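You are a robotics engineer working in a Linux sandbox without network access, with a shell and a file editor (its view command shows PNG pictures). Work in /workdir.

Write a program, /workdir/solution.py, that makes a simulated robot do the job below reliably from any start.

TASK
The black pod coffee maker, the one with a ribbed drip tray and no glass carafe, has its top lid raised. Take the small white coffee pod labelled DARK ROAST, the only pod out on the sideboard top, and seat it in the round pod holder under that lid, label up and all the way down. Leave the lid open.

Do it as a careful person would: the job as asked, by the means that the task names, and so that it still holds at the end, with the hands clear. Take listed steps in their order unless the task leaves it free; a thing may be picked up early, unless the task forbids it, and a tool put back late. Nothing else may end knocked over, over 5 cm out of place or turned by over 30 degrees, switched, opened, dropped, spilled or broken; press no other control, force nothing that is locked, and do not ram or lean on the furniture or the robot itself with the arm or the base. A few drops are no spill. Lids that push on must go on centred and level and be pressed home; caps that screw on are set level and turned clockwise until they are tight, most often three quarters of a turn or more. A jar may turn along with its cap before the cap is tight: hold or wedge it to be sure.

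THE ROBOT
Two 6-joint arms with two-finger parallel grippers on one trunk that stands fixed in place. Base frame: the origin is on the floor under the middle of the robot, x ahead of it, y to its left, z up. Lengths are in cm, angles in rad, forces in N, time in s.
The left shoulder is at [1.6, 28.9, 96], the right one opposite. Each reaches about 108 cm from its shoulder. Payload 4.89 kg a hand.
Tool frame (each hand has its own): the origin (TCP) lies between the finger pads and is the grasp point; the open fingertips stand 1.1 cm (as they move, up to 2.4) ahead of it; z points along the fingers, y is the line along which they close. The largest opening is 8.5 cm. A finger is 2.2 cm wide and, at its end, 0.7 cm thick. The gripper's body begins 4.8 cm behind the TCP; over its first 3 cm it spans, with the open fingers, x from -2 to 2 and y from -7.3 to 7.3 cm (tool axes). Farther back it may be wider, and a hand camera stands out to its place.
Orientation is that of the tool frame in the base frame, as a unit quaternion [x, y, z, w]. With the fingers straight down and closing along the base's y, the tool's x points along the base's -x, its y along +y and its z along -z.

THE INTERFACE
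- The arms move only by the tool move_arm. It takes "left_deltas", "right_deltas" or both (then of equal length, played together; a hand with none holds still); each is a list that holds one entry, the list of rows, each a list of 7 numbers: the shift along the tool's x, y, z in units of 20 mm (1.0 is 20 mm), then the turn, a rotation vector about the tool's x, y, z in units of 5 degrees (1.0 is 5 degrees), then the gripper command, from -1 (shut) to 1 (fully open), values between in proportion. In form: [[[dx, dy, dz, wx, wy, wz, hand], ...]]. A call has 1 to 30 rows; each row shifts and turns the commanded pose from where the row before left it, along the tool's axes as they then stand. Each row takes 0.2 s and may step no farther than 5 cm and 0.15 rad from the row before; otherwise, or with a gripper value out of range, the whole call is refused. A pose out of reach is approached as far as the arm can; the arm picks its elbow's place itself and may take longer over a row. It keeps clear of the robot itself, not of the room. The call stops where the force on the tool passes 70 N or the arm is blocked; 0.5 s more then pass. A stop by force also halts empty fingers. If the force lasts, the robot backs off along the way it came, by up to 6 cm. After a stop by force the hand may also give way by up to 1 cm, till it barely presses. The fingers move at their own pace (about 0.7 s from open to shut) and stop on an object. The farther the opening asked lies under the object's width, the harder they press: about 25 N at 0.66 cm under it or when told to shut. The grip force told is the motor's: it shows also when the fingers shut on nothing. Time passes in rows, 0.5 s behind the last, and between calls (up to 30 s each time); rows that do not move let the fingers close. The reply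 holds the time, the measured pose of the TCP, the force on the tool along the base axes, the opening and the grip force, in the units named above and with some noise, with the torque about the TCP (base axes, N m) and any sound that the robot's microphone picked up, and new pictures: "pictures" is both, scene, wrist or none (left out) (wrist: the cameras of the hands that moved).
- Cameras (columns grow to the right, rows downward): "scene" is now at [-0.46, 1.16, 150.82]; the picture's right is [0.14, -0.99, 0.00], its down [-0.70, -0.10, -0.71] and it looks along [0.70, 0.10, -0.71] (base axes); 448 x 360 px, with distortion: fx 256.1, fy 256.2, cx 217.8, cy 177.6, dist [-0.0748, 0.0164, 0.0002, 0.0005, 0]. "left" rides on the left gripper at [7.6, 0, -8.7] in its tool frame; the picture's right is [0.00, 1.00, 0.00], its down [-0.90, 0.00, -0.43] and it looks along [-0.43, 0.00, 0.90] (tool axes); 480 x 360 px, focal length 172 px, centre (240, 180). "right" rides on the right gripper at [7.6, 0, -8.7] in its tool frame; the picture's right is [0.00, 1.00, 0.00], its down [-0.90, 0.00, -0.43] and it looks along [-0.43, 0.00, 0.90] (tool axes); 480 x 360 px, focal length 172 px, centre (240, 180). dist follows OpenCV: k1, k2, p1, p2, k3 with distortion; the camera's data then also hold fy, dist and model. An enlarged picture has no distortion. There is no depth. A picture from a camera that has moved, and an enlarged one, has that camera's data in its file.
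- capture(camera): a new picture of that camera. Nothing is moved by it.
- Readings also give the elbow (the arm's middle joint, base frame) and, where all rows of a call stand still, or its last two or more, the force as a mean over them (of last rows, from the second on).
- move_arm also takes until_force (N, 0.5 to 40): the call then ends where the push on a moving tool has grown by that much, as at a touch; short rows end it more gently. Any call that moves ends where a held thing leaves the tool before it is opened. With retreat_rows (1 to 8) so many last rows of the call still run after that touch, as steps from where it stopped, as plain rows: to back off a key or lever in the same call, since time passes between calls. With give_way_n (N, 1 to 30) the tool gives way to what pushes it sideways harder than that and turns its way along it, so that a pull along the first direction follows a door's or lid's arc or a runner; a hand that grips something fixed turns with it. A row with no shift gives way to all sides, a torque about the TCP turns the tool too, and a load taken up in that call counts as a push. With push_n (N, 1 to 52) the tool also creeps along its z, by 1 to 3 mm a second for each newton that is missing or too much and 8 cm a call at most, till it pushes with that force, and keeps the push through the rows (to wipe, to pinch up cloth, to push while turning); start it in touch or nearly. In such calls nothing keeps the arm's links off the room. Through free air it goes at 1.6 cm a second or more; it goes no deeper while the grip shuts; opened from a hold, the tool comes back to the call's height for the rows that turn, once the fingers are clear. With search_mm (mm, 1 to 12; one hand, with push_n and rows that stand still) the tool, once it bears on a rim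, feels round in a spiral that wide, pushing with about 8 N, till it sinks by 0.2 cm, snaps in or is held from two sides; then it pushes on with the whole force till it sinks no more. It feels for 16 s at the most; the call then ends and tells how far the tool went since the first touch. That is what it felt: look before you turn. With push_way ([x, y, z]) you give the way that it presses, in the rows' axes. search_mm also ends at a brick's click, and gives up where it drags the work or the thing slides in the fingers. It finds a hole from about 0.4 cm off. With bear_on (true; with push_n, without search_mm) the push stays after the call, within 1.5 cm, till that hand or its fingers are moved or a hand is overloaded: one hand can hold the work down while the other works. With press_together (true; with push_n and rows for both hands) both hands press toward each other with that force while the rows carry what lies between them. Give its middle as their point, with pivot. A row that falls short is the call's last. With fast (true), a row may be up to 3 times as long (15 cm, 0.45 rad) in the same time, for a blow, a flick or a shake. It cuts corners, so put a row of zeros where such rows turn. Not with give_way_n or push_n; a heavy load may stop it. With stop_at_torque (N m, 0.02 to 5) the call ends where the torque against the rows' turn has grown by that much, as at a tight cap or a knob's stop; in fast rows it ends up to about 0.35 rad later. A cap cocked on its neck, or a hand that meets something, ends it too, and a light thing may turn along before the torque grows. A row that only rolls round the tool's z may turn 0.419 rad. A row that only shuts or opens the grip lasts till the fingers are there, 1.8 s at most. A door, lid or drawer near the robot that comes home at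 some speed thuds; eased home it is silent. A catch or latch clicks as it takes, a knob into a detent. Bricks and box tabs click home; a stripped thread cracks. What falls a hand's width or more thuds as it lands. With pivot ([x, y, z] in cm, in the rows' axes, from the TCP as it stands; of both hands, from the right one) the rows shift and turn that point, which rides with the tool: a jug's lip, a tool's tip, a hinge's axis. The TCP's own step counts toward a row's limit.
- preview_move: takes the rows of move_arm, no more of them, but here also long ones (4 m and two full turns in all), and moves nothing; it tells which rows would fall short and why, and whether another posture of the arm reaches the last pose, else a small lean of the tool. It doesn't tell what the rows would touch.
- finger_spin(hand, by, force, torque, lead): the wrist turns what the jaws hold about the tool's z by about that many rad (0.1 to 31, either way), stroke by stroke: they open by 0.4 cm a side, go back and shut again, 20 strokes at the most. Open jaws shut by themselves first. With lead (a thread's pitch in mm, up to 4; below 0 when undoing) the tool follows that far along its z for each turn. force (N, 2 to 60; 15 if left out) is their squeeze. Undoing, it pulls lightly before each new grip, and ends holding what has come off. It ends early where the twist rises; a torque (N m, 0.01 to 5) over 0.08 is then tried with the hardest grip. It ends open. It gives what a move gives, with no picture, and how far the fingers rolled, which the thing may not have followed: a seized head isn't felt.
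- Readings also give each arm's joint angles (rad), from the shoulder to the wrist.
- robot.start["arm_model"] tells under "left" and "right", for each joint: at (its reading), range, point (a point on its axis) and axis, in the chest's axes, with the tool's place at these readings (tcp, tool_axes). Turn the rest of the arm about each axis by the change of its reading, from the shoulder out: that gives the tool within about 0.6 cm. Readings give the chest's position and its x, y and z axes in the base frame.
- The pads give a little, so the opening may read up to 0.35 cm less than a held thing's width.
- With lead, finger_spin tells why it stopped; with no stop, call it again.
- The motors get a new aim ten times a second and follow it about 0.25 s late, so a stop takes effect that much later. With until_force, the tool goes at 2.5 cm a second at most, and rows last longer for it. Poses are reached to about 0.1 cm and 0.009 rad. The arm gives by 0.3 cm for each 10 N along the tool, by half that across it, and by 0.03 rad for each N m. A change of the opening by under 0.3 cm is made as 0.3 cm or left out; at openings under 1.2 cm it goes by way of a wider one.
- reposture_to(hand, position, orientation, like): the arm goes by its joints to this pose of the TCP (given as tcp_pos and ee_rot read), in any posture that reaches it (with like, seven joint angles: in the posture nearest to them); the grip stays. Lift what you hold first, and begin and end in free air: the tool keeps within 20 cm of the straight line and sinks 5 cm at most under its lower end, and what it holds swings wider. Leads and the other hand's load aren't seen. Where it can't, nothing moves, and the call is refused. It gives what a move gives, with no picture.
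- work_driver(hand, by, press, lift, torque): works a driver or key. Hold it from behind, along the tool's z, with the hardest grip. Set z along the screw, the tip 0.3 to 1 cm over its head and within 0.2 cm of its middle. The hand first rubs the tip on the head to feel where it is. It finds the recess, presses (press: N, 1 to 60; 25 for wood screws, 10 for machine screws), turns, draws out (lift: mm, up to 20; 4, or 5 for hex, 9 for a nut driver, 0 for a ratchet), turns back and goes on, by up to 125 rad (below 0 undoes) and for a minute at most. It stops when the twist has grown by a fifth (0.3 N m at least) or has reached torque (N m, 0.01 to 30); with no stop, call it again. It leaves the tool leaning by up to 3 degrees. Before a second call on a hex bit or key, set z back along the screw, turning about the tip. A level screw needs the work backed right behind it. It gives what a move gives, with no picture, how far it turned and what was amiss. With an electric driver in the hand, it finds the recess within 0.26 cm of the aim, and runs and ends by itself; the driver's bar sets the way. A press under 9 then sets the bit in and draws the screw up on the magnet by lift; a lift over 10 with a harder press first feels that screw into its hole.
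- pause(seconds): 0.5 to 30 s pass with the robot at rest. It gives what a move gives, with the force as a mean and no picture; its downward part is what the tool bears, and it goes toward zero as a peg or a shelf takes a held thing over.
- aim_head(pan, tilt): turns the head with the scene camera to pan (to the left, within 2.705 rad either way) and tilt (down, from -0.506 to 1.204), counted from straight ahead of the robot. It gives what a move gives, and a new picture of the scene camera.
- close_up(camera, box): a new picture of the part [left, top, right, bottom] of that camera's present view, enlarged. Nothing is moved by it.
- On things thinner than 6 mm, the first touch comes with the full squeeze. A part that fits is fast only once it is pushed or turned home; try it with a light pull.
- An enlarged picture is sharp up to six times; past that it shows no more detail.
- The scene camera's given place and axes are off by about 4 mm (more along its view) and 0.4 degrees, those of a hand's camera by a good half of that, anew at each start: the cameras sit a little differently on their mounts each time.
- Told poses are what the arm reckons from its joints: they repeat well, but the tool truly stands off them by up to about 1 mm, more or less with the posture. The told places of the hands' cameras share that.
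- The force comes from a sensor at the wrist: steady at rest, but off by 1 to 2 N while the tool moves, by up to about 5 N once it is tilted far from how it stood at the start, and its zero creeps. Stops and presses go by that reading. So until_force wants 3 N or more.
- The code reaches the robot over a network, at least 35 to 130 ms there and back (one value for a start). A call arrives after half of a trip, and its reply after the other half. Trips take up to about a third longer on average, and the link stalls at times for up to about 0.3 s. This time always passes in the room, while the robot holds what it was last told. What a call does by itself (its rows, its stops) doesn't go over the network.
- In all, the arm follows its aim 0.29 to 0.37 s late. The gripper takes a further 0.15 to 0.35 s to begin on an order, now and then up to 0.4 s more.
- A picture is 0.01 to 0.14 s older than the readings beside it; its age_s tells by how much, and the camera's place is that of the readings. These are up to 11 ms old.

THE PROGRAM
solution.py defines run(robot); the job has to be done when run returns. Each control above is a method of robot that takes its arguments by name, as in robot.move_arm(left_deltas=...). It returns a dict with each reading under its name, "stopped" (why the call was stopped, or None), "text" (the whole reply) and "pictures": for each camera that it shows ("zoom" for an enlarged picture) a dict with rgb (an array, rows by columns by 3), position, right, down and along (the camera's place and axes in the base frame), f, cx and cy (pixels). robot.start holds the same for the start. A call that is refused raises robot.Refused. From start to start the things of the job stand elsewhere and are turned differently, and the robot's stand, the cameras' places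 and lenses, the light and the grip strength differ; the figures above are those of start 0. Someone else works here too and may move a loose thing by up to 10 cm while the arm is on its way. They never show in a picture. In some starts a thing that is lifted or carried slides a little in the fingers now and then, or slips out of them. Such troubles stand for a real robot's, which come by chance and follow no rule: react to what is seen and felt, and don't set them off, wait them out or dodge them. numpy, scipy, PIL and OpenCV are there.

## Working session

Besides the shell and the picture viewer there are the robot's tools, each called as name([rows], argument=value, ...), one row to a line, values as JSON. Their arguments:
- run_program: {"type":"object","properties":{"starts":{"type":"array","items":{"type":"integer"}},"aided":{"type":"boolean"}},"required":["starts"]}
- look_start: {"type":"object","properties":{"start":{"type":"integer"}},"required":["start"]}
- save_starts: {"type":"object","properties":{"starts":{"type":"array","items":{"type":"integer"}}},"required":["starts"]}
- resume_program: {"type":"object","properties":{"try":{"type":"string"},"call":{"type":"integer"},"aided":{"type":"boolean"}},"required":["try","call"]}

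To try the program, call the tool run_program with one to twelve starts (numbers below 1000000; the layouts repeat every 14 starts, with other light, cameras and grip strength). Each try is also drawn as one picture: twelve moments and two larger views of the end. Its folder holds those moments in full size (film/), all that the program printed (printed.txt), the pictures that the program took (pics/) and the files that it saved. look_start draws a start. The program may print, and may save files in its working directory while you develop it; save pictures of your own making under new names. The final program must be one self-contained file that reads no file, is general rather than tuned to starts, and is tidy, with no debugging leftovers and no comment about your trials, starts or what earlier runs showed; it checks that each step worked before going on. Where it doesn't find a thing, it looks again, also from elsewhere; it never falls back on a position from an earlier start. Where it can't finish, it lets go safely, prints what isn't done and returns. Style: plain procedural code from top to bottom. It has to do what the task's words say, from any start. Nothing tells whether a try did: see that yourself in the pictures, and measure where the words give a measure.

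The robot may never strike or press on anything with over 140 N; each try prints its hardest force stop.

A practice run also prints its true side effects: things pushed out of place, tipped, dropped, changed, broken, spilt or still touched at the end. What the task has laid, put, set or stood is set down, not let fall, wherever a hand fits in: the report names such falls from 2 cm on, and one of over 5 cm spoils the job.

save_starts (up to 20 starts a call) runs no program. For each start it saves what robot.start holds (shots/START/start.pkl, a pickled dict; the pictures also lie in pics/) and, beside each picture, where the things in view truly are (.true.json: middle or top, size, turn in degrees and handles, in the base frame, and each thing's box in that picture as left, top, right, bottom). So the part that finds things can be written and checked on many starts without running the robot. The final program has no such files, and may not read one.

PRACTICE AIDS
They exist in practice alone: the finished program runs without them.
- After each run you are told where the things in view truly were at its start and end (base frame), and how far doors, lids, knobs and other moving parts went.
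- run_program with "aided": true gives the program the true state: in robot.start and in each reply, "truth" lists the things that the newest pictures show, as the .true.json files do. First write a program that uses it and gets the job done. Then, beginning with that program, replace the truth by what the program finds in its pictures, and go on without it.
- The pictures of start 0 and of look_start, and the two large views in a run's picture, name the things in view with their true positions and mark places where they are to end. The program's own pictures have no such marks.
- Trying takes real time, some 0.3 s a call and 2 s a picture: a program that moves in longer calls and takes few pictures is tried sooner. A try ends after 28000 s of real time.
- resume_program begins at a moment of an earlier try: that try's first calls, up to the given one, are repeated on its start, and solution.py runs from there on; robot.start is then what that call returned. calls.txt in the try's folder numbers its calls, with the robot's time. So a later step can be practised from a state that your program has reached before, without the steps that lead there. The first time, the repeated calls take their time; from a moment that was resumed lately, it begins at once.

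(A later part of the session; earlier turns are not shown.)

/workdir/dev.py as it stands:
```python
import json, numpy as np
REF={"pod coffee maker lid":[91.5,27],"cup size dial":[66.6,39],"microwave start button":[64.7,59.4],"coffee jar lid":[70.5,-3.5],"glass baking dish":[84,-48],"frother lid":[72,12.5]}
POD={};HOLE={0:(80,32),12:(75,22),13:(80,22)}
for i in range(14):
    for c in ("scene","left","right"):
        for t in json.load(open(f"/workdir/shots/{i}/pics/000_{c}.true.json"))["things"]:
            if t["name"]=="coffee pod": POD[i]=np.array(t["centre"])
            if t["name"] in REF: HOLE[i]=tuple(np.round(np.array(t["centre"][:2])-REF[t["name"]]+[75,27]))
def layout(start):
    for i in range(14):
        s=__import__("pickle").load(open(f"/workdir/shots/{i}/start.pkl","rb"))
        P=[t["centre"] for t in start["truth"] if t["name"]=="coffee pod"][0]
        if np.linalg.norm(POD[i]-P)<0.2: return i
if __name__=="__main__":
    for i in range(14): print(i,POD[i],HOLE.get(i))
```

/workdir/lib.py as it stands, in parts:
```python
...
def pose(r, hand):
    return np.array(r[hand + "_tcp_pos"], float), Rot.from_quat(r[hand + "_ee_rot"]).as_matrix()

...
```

```bash
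cd /workdir && ls && cat runs/014_start11/log.txt && cat solution.py
```

```text
__pycache__
dev.py
kin.py
lib.py
mont.py
pics
plan.py
rect.py
runs
shots
solution.py
start0
t1.py
t2.py
tmp
move 7 [ 30.  45. 120.] err [ 0.07 -0.05  0.01] [0.1, -0.1, 0.0] 8.51 2.1 None
move 10 [ 28. -48. 120.] err [-0.09  0.02  0.06] [0.2, -0.1, 0.0] 8.51 4.9 None
scene [72.9, -22.0, 72.2] 0
tile [72.9, -22.0, 72.2] 0
tile [72.9, -22.0, 72.2] 0
tile [72.9, -22.0, 72.2] 0
route [[28.0, -48.0, 120.0], [71.0, 23.0, 115.0], [71.0, 23.0, 115.0]] 0.2
move 21 [ 71.5  23.5 115.4] err [ 0.21 -0.14 -0.48] [0.3, 0.4, 0.5] 8.51 13.4 None
holder [72.9, -22.0, 72.2] 0
route [[72.0, 23.0, 115.0], [74.0, 26.0, 110.0], [74.0, 26.0, 110.0]] 0.1
move 3 [ 73.9  25.9 109.9] err [ 0.02 -0.04  0.  ] [-0.1, 0.2, 0.6] 8.51 14.9 None
holder [72.9, -22.0, 72.2] 0
route [[74.0, 26.0, 110.0], [58.0, -12.0, 92.0], [58.0, -12.0, 92.0]] 0.2
move 12 [ 58. -12.  92.] err [-0.23  0.11  0.15] [0.7, 0.2, 0.0] 8.51 18.3 None
over [72.9, -22.0, 72.2] 0
route [[58.0, -12.0, 92.0], [58.0, -26.0, 92.0], [58.0, -26.0, 92.0]] 0.2
move 5 [ 58. -26.  92.] err [ 0.02 -0.03  0.05] [0.1, 0.4, 0.2] 8.51 20.3 None
over [72.9, -22.0, 72.2] 0
grip False [-75.  10.   8.] 1.16 [ 72.9 -22.  -27. ]
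route [[58.0, -26.0, 92.0], [72.0, -21.0, 80.0], [72.0, -21.0, 80.0]] 0.2
move 11 [ 71.6 -21.3  80.4] err [ 0.08 -0.06 -0.03] [0.2, -0.1, 0.4] 5.84 23.8 None
near6 [72.9, -22.0, 72.2] 0
move 2 [ 72.2 -21.6  77.5] err [-0.07 -0.02  0.07] [0.3, -0.2, 0.2] 5.84 26.0 None
near3 [72.9, -22.0, 72.2] 0
move 2 [ 72.8 -21.9  74.6] err [-0.23  0.17  1.19] [-0.4, 1.7, -0.7] 5.84 27.8 stopped in row 1 (right hand): the force on the tool changed by as much as was asked; the commanded pose now lies on the row's line, as far along as the tool got
near0 [72.9, -22.0, 72.2] 0
move 3 [ 71.6 -21.3  80.4] err [-0.03 -0.07  0.05] [0.2, -0.3, -0.4] 5.84 29.2 None
grip False [-75.  10.   8.] 1.16 [ 72.9 -22.  -27. ]
route [[72.0, -21.0, 80.0], [72.0, -21.0, 80.0], [72.0, -21.0, 80.0]] 0.2
move 2 [ 71.6 -21.3  80.4] err [0.06 0.05 0.03] [0.2, -0.2, -0.4] 5.84 30.9 None
near6 [72.9, -22.0, 72.2] 0
move 2 [ 72.2 -21.6  77.5] err [-0.04 -0.05 -0.02] [0.4, -0.2, 0.0] 5.84 33.1 None
near3 [72.9, -22.0, 72.2] 0
move 2 [ 72.8 -21.9  74.6] err [-0.08  0.08  0.58] [0.7, 0.9, -0.5] 5.84 35.4 stopped in row 2 (right hand): the force on the tool changed by as much as was asked; the commanded pose now lies on the row's line, as far along as the tool got
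near0 [72.9, -22.0, 72.2] 0
move 3 [ 71.6 -21.3  80.4] err [-0.06  0.05  0.02] [0.2, -0.2, -0.4] 5.84 36.8 None
grip False [-75.  10.   8.] 1.16 [ 72.9 -22.  -27. ]
route [[72.0, -21.0, 80.0], [72.0, -21.0, 80.0], [72.0, -21.0, 80.0]] 0.1
move 2 [ 71.6 -21.3  80.4] err [ 0.05 -0.07  0.02] [0.0, 0.1, -0.3] 5.84 38.4 None
near6 [72.9, -22.0, 72.2] 0
move 2 [ 72.2 -21.6  77.5] err [ 0.03 -0.02  0.01] [0.2, 0.2, 0.2] 5.84 40.6 None
near3 [72.9, -22.0, 72.2] 0
move 2 [ 72.8 -21.9  74.6] err [-0.21  0.16  0.68] [0.1, 0.2, -0.3] 5.84 42.6 stopped in row 2 (right hand): the force on the tool changed by as much as was asked; the commanded pose now lies on the row's line, as far along as the tool got
near0 [72.9, -22.0, 72.2] 0
move 3 [ 71.6 -21.3  80.4] err [-0.06 -0.03  0.02] [0.7, -0.2, -0.7] 5.84 44.0 None
grip False [-75.  10.   8.] 1.16 [ 72.9 -22.  -27. ]
route [[72.0, -21.0, 80.0], [72.0, -21.0, 80.0], [72.0, -21.0, 80.0]] 0.1
move 2 [ 71.6 -21.3  80.4] err [0.04 0.01 0.02] [0.2, 0.1, -0.1] 5.84 45.8 None
near6 [72.9, -22.0, 72.2] 0
move 2 [ 72.2 -21.6  77.5] err [-0.06 -0.05 -0.01] [0.4, 0.0, 0.0] 5.84 48.0 None
near3 [72.9, -22.0, 72.2] 0
move 2 [ 72.8 -21.9  74.6] err [-0.16  0.14  0.65] [0.2, 1.3, -0.7] 5.84 50.0 stopped in row 2 (right hand): the force on the tool changed by as much as was asked; the commanded pose now lies on the row's line, as far along as the tool got
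near0 [72.9, -22.0, 72.2] 0
move 3 [ 71.6 -21.3  80.4] err [ 0.07 -0.01  0.06] [1.0, -0.1, -0.7] 5.84 51.4 None
grip False [-75.  10.   8.] 1.16 [ 72.9 -22.  -27. ]
route [[72.0, -21.0, 81.0], [72.0, -21.0, 80.0], [72.0, -21.0, 80.0]] 0.1
move 2 [ 71.6 -21.3  80.4] err [-0.03 -0.01  0.05] [0.5, -0.1, -0.1] 5.84 53.1 None
near6 [72.9, -22.0, 72.2] 0
move 2 [ 72.2 -21.6  77.5] err [-0.04  0.02 -0.05] [0.4, -0.3, 0.2] 5.84 55.3 None
near3 [72.9, -22.0, 72.2] 0
move 2 [ 72.8 -21.9  74.6] err [-0.1   0.13  0.75] [0.3, 0.5, -0.3] 5.84 57.3 stopped in row 2 (right hand): the force on the tool changed by as much as was asked; the commanded pose now lies on the row's line, as far along as the tool got
near0 [72.9, -22.0, 72.2] 0
move 3 [ 71.6 -21.3  80.4] err [-0.03 -0.04 -0.02] [0.0, -0.3, -0.6] 5.84 58.7 None
grip False [-75.  10.   8.] 1.16 [ 72.9 -22.  -27. ]
route [[72.0, -21.0, 80.0], [72.0, -21.0, 80.0], [72.0, -21.0, 80.0]] 0.1
move 2 [ 71.6 -21.3  80.4] err [-0.03  0.07  0.02] [-0.4, -0.2, -0.5] 5.84 60.3 None
near6 [72.9, -22.0, 72.2] 0
move 2 [ 72.2 -21.6  77.5] err [ 0.05 -0.05  0.07] [-0.1, -0.2, 0.1] 5.84 62.6 None
near3 [72.9, -22.0, 72.2] 0
move 2 [ 72.8 -21.9  74.6] err [-0.25  0.13  1.01] [0.0, 0.6, -0.4] 5.84 64.5 stopped in row 1 (right hand): the force on the tool changed by as much as was asked; the commanded pose now lies on the row's line, as far along as the tool got
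near0 [72.9, -22.0, 72.2] 0
move 3 [ 71.6 -21.3  80.4] err [ 0.02 -0.08  0.03] [0.5, -0.1, -0.6] 5.84 65.9 None
import sys, time; sys.path.insert(0, "/workdir")
from lib import log, project, pose
from plan import *
import dev, pickle, cv2
def run(robot):
    job = {"now": robot.start, "n": 0}
    H = np.array(list(dev.HOLE[dev.layout(robot.start)]) + [101.4])
    solids = [(c + H - [75, 27, 101.4], a, h) for c, a, h in REF + [box([69.2, 20.2, 70], [96, 43, 101.4]), box([88, 20, 101], [95, 34, 125])]]
    def move(way, gap, hand="right", **kw):
        a = pose(job["now"], hand); rows = []
        for b in way:
            if np.linalg.norm(a[0]-b[0]) < 1e-6 and np.allclose(a[1], b[1]): continue
            p, R = between(a, b, 4.4)
            for i in range(len(p) - 1):
                rows.append([*(R[i].T @ (p[i+1] - p[i]) / 2), *(Rotation.from_matrix(R[i].T @ R[i+1]).as_rotvec(degrees=True) / 5), gap / 4.25 - 1])
            a = b
        rows = np.array(rows + [[0]*6 + [gap / 4.25 - 1]]).tolist()
        for i in range(0, len(rows), 30):
            job["now"] = robot.move_arm(**{hand + "_deltas": [rows[i:i+30]]}, **kw)
            if job["now"]["stopped"]: break
        r = job["now"]
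        log("move", len(rows), a[0].round(1), "err", (pose(r, hand)[0] - a[0]).round(2), r[hand + "_contact_force"], r[hand + "_finger_gap"], r["time_s"], r["stopped"])
    def travel(goal, gap, spheres=None, **kw):
        t = time.time()
        way = route(pose(job["now"], "right"), goal, hand_spheres(max(gap, 5)) if spheres is None else spheres, solids)
        log("route", way and [w[0].round(0).tolist() for w in way], round(time.time() - t, 1))
        move(way, gap, **kw)
    def keep(tag, r, cam):
        t = [t for t in r["truth"] if t["name"] == "coffee pod"][0]
        pic = dict(r["pictures"][cam], pod=t, H=H, tcp=pose(job["now"], "right"), gap=job["now"]["right_finger_gap"])
        job["n"] += 1
        pickle.dump(pic, open(f"d{job['n']:02d}_{tag}.pkl", "wb"))
        log(tag, t["centre"], t["tilt"])
        return np.array(t["centre"]) + 2.2 * UP
    def look(tag): return keep(tag, robot.capture(camera="right"), "right")
    D = tool_axes(0, 0)
    move([(np.array([30., 45, 120]), D)], 8.5, "left")
    move([(np.array([28., -48, 120]), D)], 8.5)
    r = robot.aim_head(pan=0.0, tilt=0.68); sc = r["pictures"]["scene"]; keep("scene", r, "scene")
    for a in (-0.42, 0, 0.42):
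        u, v, w = sc["cx"] + a * sc["f"], sc["cy"], 0.33 * sc["f"]
        top = keep("tile", robot.close_up(camera="scene", box=[int(u - w), int(v - 0.8 * w), int(u + w), int(v + 0.8 * w)]), "zoom")
    robot.aim_head(pan=0.0, tilt=-0.5)
    R2 = tool_axes(45, SEAT_LEAN); out = unit(np.array([1., 1, 0]))
    for back, up in ((5, 14), (1.5, 8.5)):
        travel((H - back * out + up * UP, R2), 8.5); look("holder")
    for dy, hd in ((10, -15), (-4, 0)):
        travel((np.array([H[0] - 17, top[1] + dy, 92]), tool_axes(hd, 12)), 8.5); top = look("over")
    for attempt in range(6):
        g = seating_grip(top, solids); direct = g["room"] >= 0.5
        if not direct: g = fetching_grip(top, solids)
        log("grip", direct, g["angles"], round(g["room"], 2), (top - H + [75, 27, 0]).round(1))
        p, R = g["pose"]; seen = top
        for d in (6, 3, 0):
            if d == 6: travel((p - d * R[:, 2], R), g["gap"])
            else: move([(p - d * R[:, 2], R)], g["gap"], until_force=6)
            stopped = job["now"]["stopped"]
            top = look(f"near{d}")
            if np.linalg.norm(top - seen) > 0.3 or stopped: break
        else:
            move([], 0)
            top = look("held")
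            p, R = pose(job["now"], "right")
            load = np.vstack([hand_spheres(5.0), pod_spheres(R.T @ (top - p), R.T @ UP)])
            hold = R.T @ (top - p)
            move([(p + 1.2 * UP, R)], 0)
            if direct: break
            spot = H - [75, 27, 101.4] + [67.5, -24.5, 74.4]
            travel((spot + 1.2 * UP - R @ hold, R), 0, load); top = look("held")
            p, R = pose(job["now"], "right")
            move([(p - (top[2] - 74.3) * UP, R)], 0, until_force=4)
            move([], g["gap"])
            p, R = pose(job["now"], "right")
            move([(p - 6 * R[:, 2], R)], g["gap"]); top = look("near6")
            continue
        move([(p - 6 * R[:, 2], R)], g["gap"])
    travel((H + 6.4 * UP - R2 @ hold, R2), 0, load); top = look("hover")
    if job["now"]["right_finger_gap"] < 3: return
    p, R = pose(job["now"], "right"); log("hold", hold.round(1), (R.T @ (top - p)).round(1))
    move([(p + (H - top) * [1, 1, 0], R), (p + H - top + 0.2 * UP, R)], 0, until_force=4); look("low")
    p, R = pose(job["now"], "right")
    move([(p + 0.15 * UP, R)], 0)
    move([], 5.6)
    move([(p + 3 * UP, R), (H - 1.5 * out + 8.5 * UP, R2)], 5.6); look("seated")
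    travel((H - 5 * out + 14 * UP, R2), 8.5); look("seated")
    travel((np.array([35., -30, 115]), D), 8.5)
```

```bash
cd /workdir && cat plan.py && cat lib.py && cat dev.py && cat rect.py mont.py
```

```text
import numpy as np
from scipy.spatial.transform import Rotation
UP = np.array([0.0, 0.0, 1.0])
SHOULDER = np.array([6.0, -42.0, 96.0])
UPPER_ARM, FOREARM, WRIST_SIDE, WRIST_BACK, HAND_LENGTH = 42.5, 39.2, 12.7, 10.0, 24.2

def unit(v):
    return v / np.linalg.norm(v, axis=-1, keepdims=True)

def tool_axes(heading, lean):
    return Rotation.from_euler("ZY", [heading, 180.0 - lean], degrees=True).as_matrix()

def chain(a, b, n, radius):
    return np.column_stack([np.linspace(a, b, n), np.full(n, radius)])

def hand_spheres(gap):
    h, tip = gap / 2, 2.4 - 1.3 * (gap / 8.5) ** 2.6
    finger = [chain([x, h + 0.35, tip - 0.3], [x, h + 0.35, tip - 3.5], 6, 0.4) for x in (-0.8, 0, 0.8)]
    finger.append(chain([0, h + 0.65, tip - 1.2], [0, h + 0.65, tip - 4.2], 5, 0.8))
    for x in (-1, 1):
        finger.append(chain([0.7 * x, h + 0.7, tip - 4.9], [0.7 * x, h + 2.4, tip - 5.0], 3, 0.8))
        finger.append(chain([0.7 * x, h + 2.4, tip - 5.0], [0.7 * x, 5.2 + 0.3 * h, -8.4], 6, 0.85))
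        finger.append(chain([1.3 * x, h + 0.7, tip - 4.9], [1.3 * x, 1.3, -8.0], 6, 0.75))
    finger = np.vstack(finger)
    return np.vstack([finger, finger * [1, -1, 1, 1],
                      chain([0, -2.6, -8.6], [0, 2.6, -8.6], 3, 2.2),
                      chain([0, 0, -12.2], [0, 0, -21.0], 6, 4.1),
                      chain([4.5, 0, -12.0], [6.5, 0, -11.0], 2, 0.9),
                      [[8.1, 0, -10.3, 2.0]]])

def arm_spheres(p, R):
    """p (n,3), R (n,3,3)"""
    z = R[..., 2]
    wrist = p - HAND_LENGTH * z
    d = wrist - SHOULDER
    swing = np.arctan2(d[:, 1], d[:, 0]) - np.arcsin(np.minimum(1, WRIST_SIDE / np.hypot(d[:, 0], d[:, 1])))
    out = np.column_stack([np.cos(swing), np.sin(swing), 0 * swing])
    side = np.cross(UP, out)
    ahead = unit(np.cross(z, side))
    knuckle = wrist - WRIST_BACK * ahead
    cuff = knuckle - WRIST_SIDE * side
    span = np.linalg.norm(cuff - SHOULDER, axis=1)
    bend = np.arccos(np.clip((span ** 2 - UPPER_ARM ** 2 - FOREARM ** 2) / (2 * UPPER_ARM * FOREARM), -1, 1))
    rise = np.arctan2(cuff[:, 2] - SHOULDER[2], np.sum((cuff - SHOULDER) * out, axis=1))
    rise += np.arctan2(FOREARM * np.sin(bend), UPPER_ARM + FOREARM * np.cos(bend))
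    elbow = SHOULDER + UPPER_ARM * (np.cos(rise)[:, None] * out + np.sin(rise)[:, None] * UP)
    pitch = np.pi / 2 - rise + bend + np.arctan2(ahead[:, 2], np.sum(ahead * out, axis=1))
    roll = np.arccos(np.clip(-np.sum(R[..., 0] * ahead, axis=1), -1, 1))
    within = (bend > 0.2) & (bend < 2.65) & (pitch < 4.65) & (roll < 2.9) & (np.abs(np.sum(z * side, axis=1)) < 0.9)
    links = [(wrist + 3 * z, wrist - 3 * z, 3), (wrist, knuckle - 3 * ahead, 5), (knuckle, cuff - 3 * side, 6), (cuff, elbow, 10)]
    return np.concatenate([np.linspace(a, b, n, axis=1) for a, b, n in links], axis=1), within

def distance(points, solids):
    best = np.full(points.shape[:-1], np.inf)
    for centre, axes, half in solids:
        q = np.abs((points - centre) @ axes)
        if len(half) == 2:
            q = np.stack([np.hypot(q[..., 0], q[..., 1]), q[..., 2]], axis=-1)
        q = q - half
        best = np.minimum(best, np.linalg.norm(np.maximum(q, 0), axis=-1) + np.minimum(q.max(axis=-1), 0))
    return best

def clearance(p, R, spheres, solids):
    hand = p[:, None] + spheres[:, :3] @ R.transpose(0, 2, 1)
    arm, within = arm_spheres(p, R)
    room = np.minimum((distance(hand, solids) - spheres[:, 3]).min(axis=1), distance(arm, solids).min(axis=1) - 5.0)
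    return np.where(within, room, -np.inf)

def box(lo, hi):
    lo, hi = np.array(lo, float), np.array(hi, float)
    return (lo + hi) / 2, np.eye(3), (hi - lo) / 2
def cyl(x, y, r, z0, z1):
    return np.array([x, y, (z0 + z1) / 2]), np.eye(3), np.array([r, (z1 - z0) / 2])
REF = [box([64.3, -150, 0], [106, 46, 70]), box([71, -70.5, 70], [104, -26, 101.5]), box([66.5, -58.2, 98.2], [71, -30.2, 99.6]), box([69, -70, 76], [71, -62, 100]),
       box([80.3, -23.2, 70], [100, 6, 110]), box([79.2,-18.2,78.5],[81,-16.8,82.5]), cyl(69, -15, 2.2, 70, 80.1), cyl(70.5, -3.5, 4.5, 70, 88.1), cyl(72, 12, 6, 70, 88.5), box([75,-61,101],[93,-35,105])]
def grip_point(lean):
    a = np.radians(lean)
    return np.stack([-0.9 * np.sin(a), 0 * a, 1.9 - 2.2 * np.cos(a)], axis=-1)

POD_RADIUS, POD_HEIGHT = 2.5, 4.4
SEAT_LEAN = 57.0
def pod_spheres(top, axis):
    a = np.linspace(0, 2 * np.pi, 12, endpoint=False)
    u = unit(np.cross(axis, [0.3, 1.0, 0.1])); ring = np.outer(np.cos(a), u) + np.outer(np.sin(a), np.cross(axis, u))
    return np.column_stack([np.vstack([top + 2.2 * ring - 0.2 * axis, top + 1.6 * ring - 4.1 * axis]), np.full(24, 0.3)])

def between(a, b, step=1.0):
    turn = Rotation.from_matrix(a[1].T @ b[1]).as_rotvec()
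    n = 1 + int(max(np.linalg.norm(b[0] - a[0]) / step, np.linalg.norm(turn) * 32 / step))
    t = np.linspace(0, 1, n + 1)[:, None]
    return a[0] + t * (b[0] - a[0]), a[1] @ Rotation.from_rotvec(t * turn).as_matrix()

def route(start, goal, spheres, solids, margin=1.5):
    def room(a, b, step):
        return clearance(*between(a, b, step), spheres, solids)
    def exits(end):
        here = room(end, end, 1.0)[0]
        shifts = [np.array([-back, 0.0, up]) for back in (0, 4, 9, 16) for up in (0, 3, 7, 12, 20, 28)]
        shifts += [-d * end[1][:, 2] for d in (5, 10, 16)]
        out = []
        for s in shifts:
            via = (end[0] + s, end[1]); c = room(end, via, 0.8)
            if c.min() >= min(here, margin) - 0.15 and np.isfinite(c.min()):
                out.append((via, np.linalg.norm(s), c[-1]))
        return out
    A, B = exits(start), exits(goal)
    pairs = sorted(((a, b) for a in A for b in B), key=lambda ab: ab[0][1] + ab[1][1] + np.linalg.norm(ab[0][0][0] - ab[1][0][0]))
    for need in (margin, 0.6, 0.2):
        for a, b in pairs:
            if min(a[2], b[2]) >= need and room(a[0], b[0], 4.0).min() >= need and room(a[0], b[0], 1.0).min() >= need:
                return [a[0], b[0], goal]
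    return None

def grips(top, headings, leans, rolls, gap, shallow, solids):
    angles = np.array([(h, r, l) for h in headings for r in rolls for l in leans], float)
    R = Rotation.from_euler("ZXY", angles * [1, 1, -1] + [0, 0, 180], degrees=True).as_matrix()
    hold = grip_point(angles[:, 2]) + [0, 0, shallow]
    p = top - 0.1 * UP - np.einsum("nij,nj->ni", R, hold)
    S = hand_spheres(gap)
    best = np.argsort(-clearance(p, R, S, solids))[:40]
    room = np.min([clearance(p[best] - d * R[best][..., 2], R[best], S, solids) for d in (0, 1, 2, 3, 4.5, 6)], axis=0)
    merit = np.minimum(room, 1.5) - 0.002 * np.abs(angles[best, 0]) - 0.015 * np.abs(angles[best, 1])
    k = np.argmax(merit)
    return {"pose": (p[best[k]], R[best[k]]), "gap": gap, "room": room[k], "angles": angles[best[k]]}

def seating_grip(top, solids):
    return grips(top, np.arange(-45, 46, 2.5), [SEAT_LEAN], [0], 6.4, 0.0, solids)

def fetching_grip(top, solids):
    return grips(top, np.arange(-105, 76, 5), np.arange(0, 49, 4), [-10, -5, 0, 5, 10], 5.8, 0.6, solids)
import numpy as np, cv2, pickle
from scipy.spatial.transform import Rotation as Rot

def unit(v):
    v = np.asarray(v, float); return v / np.linalg.norm(v)

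def pose(r, hand):
    return np.array(r[hand + "_tcp_pos"], float), Rot.from_quat(r[hand + "_ee_rot"]).as_matrix()

def rows_to(p0, R0, p1, R1, grip, step=4.5, turn=0.14):
    rv = Rot.from_matrix(R0.T @ R1).as_rotvec()
    n = max(1, int(np.ceil(max(np.linalg.norm(p1 - p0) / step, np.linalg.norm(rv) / turn))))
    rows = []; R = R0
    for i in range(n):
        rows.append(list(R.T @ (p1 - p0) / n / 2) + list(np.degrees(rv / n) / 5) + [grip])
        R = R @ Rot.from_rotvec(rv / n).as_matrix()
    return [[float(x) for x in row] for row in rows]

def frame(z, x):
    z = unit(z); x = np.asarray(x, float); x = unit(x - z * (x @ z))
    return np.column_stack([x, np.cross(z, x), z])

def project(pic, P):
    P = np.atleast_2d(P) - pic["position"]
    z = P @ pic["along"]; x = P @ pic["right"] / z; y = P @ pic["down"] / z
    if pic.get("dist") is not None:
        k1, k2, p1, p2, k3 = pic["dist"]; r2 = x * x + y * y
        s = 1 + k1 * r2 + k2 * r2 ** 2 + k3 * r2 ** 3
        x, y = x * s + 2 * p1 * x * y + p2 * (r2 + 2 * x * x), y * s + p1 * (r2 + 2 * y * y) + 2 * p2 * x * y
    return np.column_stack([pic["cx"] + pic["f"] * x, pic["cy"] + pic.get("fy", pic["f"]) * y])

def log(*a):
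    print(*a, file=open("log.txt", "a"))

class Bot:
    def __init__(s, robot):
        s.robot = robot; s.r = robot.start; s.n = 0
    def go(s, hand, p, R, grip=1.0, step=4.5, **kw):
        p0, R0 = pose(s.r, hand)
        rows = rows_to(p0, R0, np.array(p, float), R, grip, step)
        while rows:
            s.r = s.robot.move_arm(**{hand + "_deltas": [rows[:30]]}, **kw); rows = rows[30:]
        log(hand, "->", np.round(p, 2), s.r[hand + "_tcp_pos"], s.r[hand + "_joint angles"], s.r[hand + "_contact_force"], s.r[hand+"_finger_gap"], s.r["stopped"])
        return s.r
    def save(s, name, pic):
        pickle.dump(pic, open(name + ".pkl", "wb")); cv2.imwrite(name + ".png", pic["rgb"][..., ::-1]); return pic
    def cap(s, cam, name):
        return s.save(name, s.robot.capture(camera=cam)["pictures"][cam])
    def zoom(s, cam, box, name):
        return s.save(name, s.robot.close_up(camera=cam, box=[int(b) for b in box])["pictures"]["zoom"])
import json, numpy as np
REF={"pod coffee maker lid":[91.5,27],"cup size dial":[66.6,39],"microwave start button":[64.7,59.4],"coffee jar lid":[70.5,-3.5],"glass baking dish":[84,-48],"frother lid":[72,12.5]}
POD={};HOLE={0:(80,32),12:(75,22),13:(80,22)}
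for i in range(14):
    for c in ("scene","left","right"):
        for t in json.load(open(f"/workdir/shots/{i}/pics/000_{c}.true.json"))["things"]:
            if t["name"]=="coffee pod": POD[i]=np.array(t["centre"])
            if t["name"] in REF: HOLE[i]=tuple(np.round(np.array(t["centre"][:2])-REF[t["name"]]+[75,27]))
def layout(start):
    for i in range(14):
        s=__import__("pickle").load(open(f"/workdir/shots/{i}/start.pkl","rb"))
        P=[t["centre"] for t in start["truth"] if t["name"]=="coffee pod"][0]
        if np.linalg.norm(POD[i]-P)<0.2: return i
if __name__=="__main__":
    for i in range(14): print(i,POD[i],HOLE.get(i))
from lib import *
def rect(pic, fixed, val, ra, rb, s, step=2, gamma=0.5, grid=True):
    """fixed 'x': columns -y, rows -z; 'z': columns -y, rows -x; 'y': columns x, rows -z"""
    if isinstance(pic,str): pic=pickle.load(open(pic,'rb'))
    a=np.arange(ra[0],ra[1],np.sign(ra[1]-ra[0])/s); b=np.arange(rb[0],rb[1],np.sign(rb[1]-rb[0])/s)
    A,B=np.meshgrid(a,b); V=np.full_like(A,val)
    P={'x':(V,A,B),'z':(B,A,V),'y':(A,V,B)}[fixed]
    uv=project(pic,np.stack(P,-1).reshape(-1,3)).reshape(*A.shape,2).astype(np.float32)
    im=cv2.remap(pic["rgb"],uv[...,0]-.5,uv[...,1]-.5,cv2.INTER_CUBIC)
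    im=(255*(im/255)**gamma).astype(np.uint8)
    if grid:
        g=im.copy()
        for t in range(int(np.ceil(min(ra))),int(max(ra))+1):
            if t%step==0: u=int(round(abs(t-ra[0])*s)); cv2.line(g,(u,0),(u,5000),(0,255,0),1); cv2.putText(im,str(t),(u,12),0,0.4,(255,0,0),1); cv2.putText(g,str(t),(u,12),0,0.4,(255,0,0),1)
        for t in range(int(np.ceil(min(rb))),int(max(rb))+1):
            if t%step==0: u=int(round(abs(t-rb[0])*s)); cv2.line(g,(0,u),(5000,u),(0,255,0),1); cv2.putText(im,str(t),(0,u),0,0.4,(255,0,0),1); cv2.putText(g,str(t),(0,u),0,0.4,(255,0,0),1)
        im=cv2.addWeighted(im,0.7,g,0.3,0)
    return im
def out(ims,name='tmp/a.png'):
    h=max(i.shape[0] for i in ims)
    cv2.imwrite(name,np.hstack([np.pad(i,((0,h-i.shape[0]),(0,4),(0,0))) for i in ims])[...,::-1])
import sys
from PIL import Image
def mont(out, files, cols=2, scale=1.5, gamma=1.0):
    ims=[Image.open(f).convert('RGB') for f in files]
    if gamma!=1: ims=[i.point([int(255*(v/255)**gamma) for v in range(256)]*3) for i in ims]
    ims=[i.resize((int(i.width*scale),int(i.height*scale)),Image.LANCZOS) for i in ims]
    w=max(i.width for i in ims);h=max(i.height for i in ims)
    W=Image.new('RGB',(w*cols,h*((len(ims)+cols-1)//cols)))
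    for k,i in enumerate(ims): W.paste(i,((k%cols)*w,(k//cols)*h))
    W.save(out)
if __name__=='__main__':
    mont(sys.argv[1],sys.argv[5:],int(sys.argv[2]),float(sys.argv[3]),float(sys.argv[4]))
```

```bash
cd /workdir && ls runs/014_start11 | head -60 && python3 -c "
import pickle,cv2,glob
from rect import *
fs=sorted(glob.glob('runs/014_start11/d*.pkl'))
for f in fs[:11]:
    p=pickle.load(open(f,'rb')); cv2.imwrite('tmp/'+f.split('/')[-1][:-4]+'.png',p['rgb'][...,::-1])
" && python3 mont.py tmp/a.png 3 1.3 0.7 tmp/d05_holder.png tmp/d06_holder.png tmp/d07_over.png tmp/d09_near6.png tmp/d10_near3.png tmp/d11_near0.png
```

```text
calls.txt
d01_scene.pkl
d02_tile.pkl
d03_tile.pkl
d04_tile.pkl
d05_holder.pkl
d06_holder.pkl
d07_over.pkl
d08_over.pkl
d09_near6.pkl
d10_near3.pkl
d11_near0.pkl
d12_near6.pkl
d13_near3.pkl
d14_near0.pkl
d15_near6.pkl
d16_near3.pkl
d17_near0.pkl
d18_near6.pkl
d19_near3.pkl
d20_near0.pkl
d21_near6.pkl
d22_near3.pkl
d23_near0.pkl
d24_near6.pkl
d25_near3.pkl
d26_near0.pkl
film
film.png
log.txt
pics
printed.txt
solution.py
```

View /workdir/tmp/a.png

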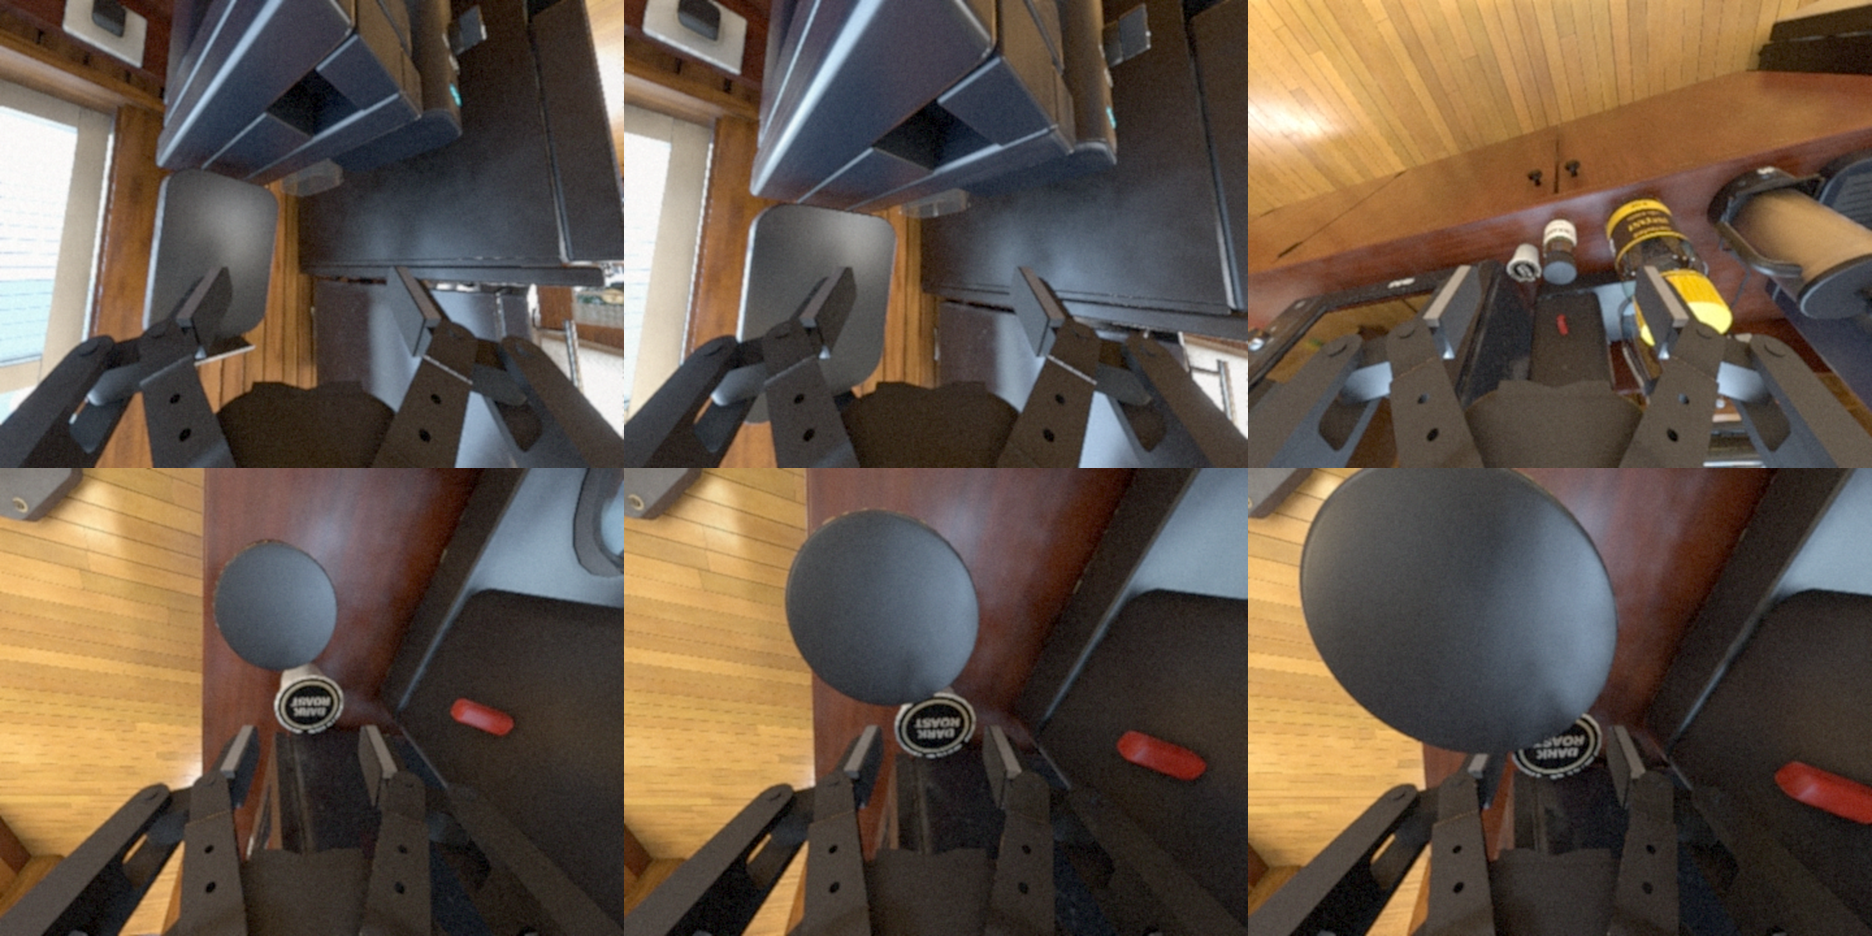

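```bash
cd /workdir && sed -n 15,30p runs/014_start11/calls.txt | cut -c1-200; cp solution.py proto_aided.py; cat > solution.py <<'E'
import sys; sys.path.insert(0, "/workdir")
from lib import *
def run(robot):
    r = robot.start
    g = 5.8/4.25-1
    r = robot.move_arm(right_deltas=[[[0,0,0.3,0,0,0,g],[0]*6+[g],[0]*6+[g]]])
    for i in range(11):
        r = robot.move_arm(right_deltas=[[[0,0,0.11,0,0,0,g],[0]*6+[g],[0]*6+[g]]])
        p,R = pose(r,"right")
        F=np.array(r["right_contact_force"]); M=np.array(r["right_moment"])
        print(p, (R.T@F).round(1), (100*R.T@M).round(0), r["stopped"])
        if np.linalg.norm(F)>15: break
    robot.capture(camera="right")
E
```

```text
15 20.3 s capture
16 23.8 s move_arm
17 23.8 s capture
18 26.0 s move_arm
19 26.1 s capture
20 27.8 s move_arm
21 27.9 s capture
22 29.2 s move_arm
23 30.9 s move_arm
24 31.0 s capture
25 33.1 s move_arm
26 33.3 s capture
27 35.4 s move_arm
28 35.4 s capture
29 36.8 s move_arm
30 38.4 s move_arm
```

resume_program(try="014_start11", call=19, aided=true)

```text
start 11: the program ran to its end; ended at 42 s after 13 calls; force stops 0; side effects: none; picture: runs/015_start11/film.png
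truly, at the start (base frame, cm): coffee pod middle [72.9, -22.0, 72.2], turned -171.0 degrees; microwave start button middle [64.7, 59.5, 120.8], slid to -0.0 (shut 0.0, open 0.2); microwave time dial middle [63.8, 61.7, 131.4], turned to 0.0 degrees (shut 0.0, open 330.0); cup size dial middle [66.6, 39.0, 91.0], turned to 0.0 degrees (shut 0.0, open 100.0); microwave stop button middle [64.7, 63.9, 120.8], slid to -0.0 (shut 0.0, open 0.2); coffee jar lid middle [70.5, -3.5, 86.6], turned -90.0 degrees; pod coffee maker lid middle [91.5, 27.0, 112.9], turned to 100.0 degrees (shut 0.0, open 100.0)
truly, at the end (base frame, cm): coffee pod middle [72.9, -22.0, 72.2], turned -171.0 degrees; spice jar middle [69.0, -15.0, 74.9], turned -90.0 degrees; spice jar cap middle [69.0, -15.0, 79.3], turned -90.0 degrees; brew switch middle [79.8, -17.5, 80.5], turned to -0.0 degrees (shut 0.0, open 50.0); instant coffee jar middle [70.5, -3.5, 78.9], turned -90.0 degrees; drip coffee maker middle [90.0, -9.0, 90.0], turned -90.0 degrees; coffee jar lid middle [70.5, -3.5, 86.6], turned -90.0 degrees; coffee carafe middle [87.4, -1.8, 81.7], turned -115.0 degrees; toaster oven door middle [71.7, -44.6, 86.9], turned to -0.0 degrees (shut 0.0, open 88.0); filter basket middle [88.2, -2.8, 94.6], slid to 0.0 (shut 0.0, open 11.5); frother jug middle [71.2, 10.3, 79.5], turned -110.0 degrees; milk frother base middle [72.0, 12.5, 72.1], turned -90.0 degrees; frother lid middle [72.0, 12.5, 86.6], turned -90.0 degrees; glass baking dish middle [84.0, -48.0, 103.0], turned -90.0 degrees
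truly, parts that move: microwave start button slides from 0 (shut) to 2 (open) mm: -0 at the start, -0 to -0 on the way, -0 at the end; microwave time dial turns from 0 (shut) to 330 (open) degrees: 0 at the start, 0 to 0 on the way, 0 at the end; cup size dial turns from 0 (shut) to 100 (open) degrees: 0 at the start, 0 to 0 on the way, 0 at the end; microwave stop button slides from 0 (shut) to 2 (open) mm: -0 at the start, -0 to -0 on the way, -0 at the end; pod coffee maker lid turns from 0 (shut) to 100 (open) degrees: 100 at the start, 100 to 100 on the way, 100 at the end; brew button slides from 0 (shut) to 2 (open) mm: -0 at the start, -0 to -0 on the way, -0 at the end; filter basket slides from 0 (shut) to 115 (open) mm: 0 at the start, 0 to 0 on the way, 0 at the end; toaster oven door turns from 0 (shut) to 88 (open) degrees: -0 at the start, -0 to -0 on the way, -0 at the end
[ 72.34 -21.73  76.77] [ 0.1  0.2 -0.4] [ 2. -2. -2.] None
[ 72.32 -21.71  76.59] [-0.1  0.3 -0. ] [ 4.  0. -2.] None
[ 72.43 -21.69  76.33] [-0.1  0.3  0.1] [ 4.  0. -2.] None
[ 72.41 -21.68  76.1 ] [-0.1  0.1  0.1] [ 2.  1. -2.] None
[ 72.51 -21.71  75.9 ] [-0.   0.2  0. ] [ 2.  1. -2.] None
[ 72.49 -21.74  75.68] [ 1.1  0.9 -1.2] [  9. -13.  -5.] None
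[ 72.59 -21.73  75.53] [ 1.1  0.  -1.4] [  2. -13.  -2.] None
[ 72.63 -21.71  75.29] [ 2.4 -0.2 -1.6] [ -1. -30.   1.] None
[ 72.63 -21.78  75.17] [ 3.6  0.6 -3. ] [  4. -46.  -6.] None
[ 72.7  -21.79  75.03] [ 4.4 -0.1 -3.6] [  1. -56.  -1.] None
[ 72.74 -21.8   74.81] [ 4.7 -0.3 -4.2] [ -3. -60.   1.] None
```

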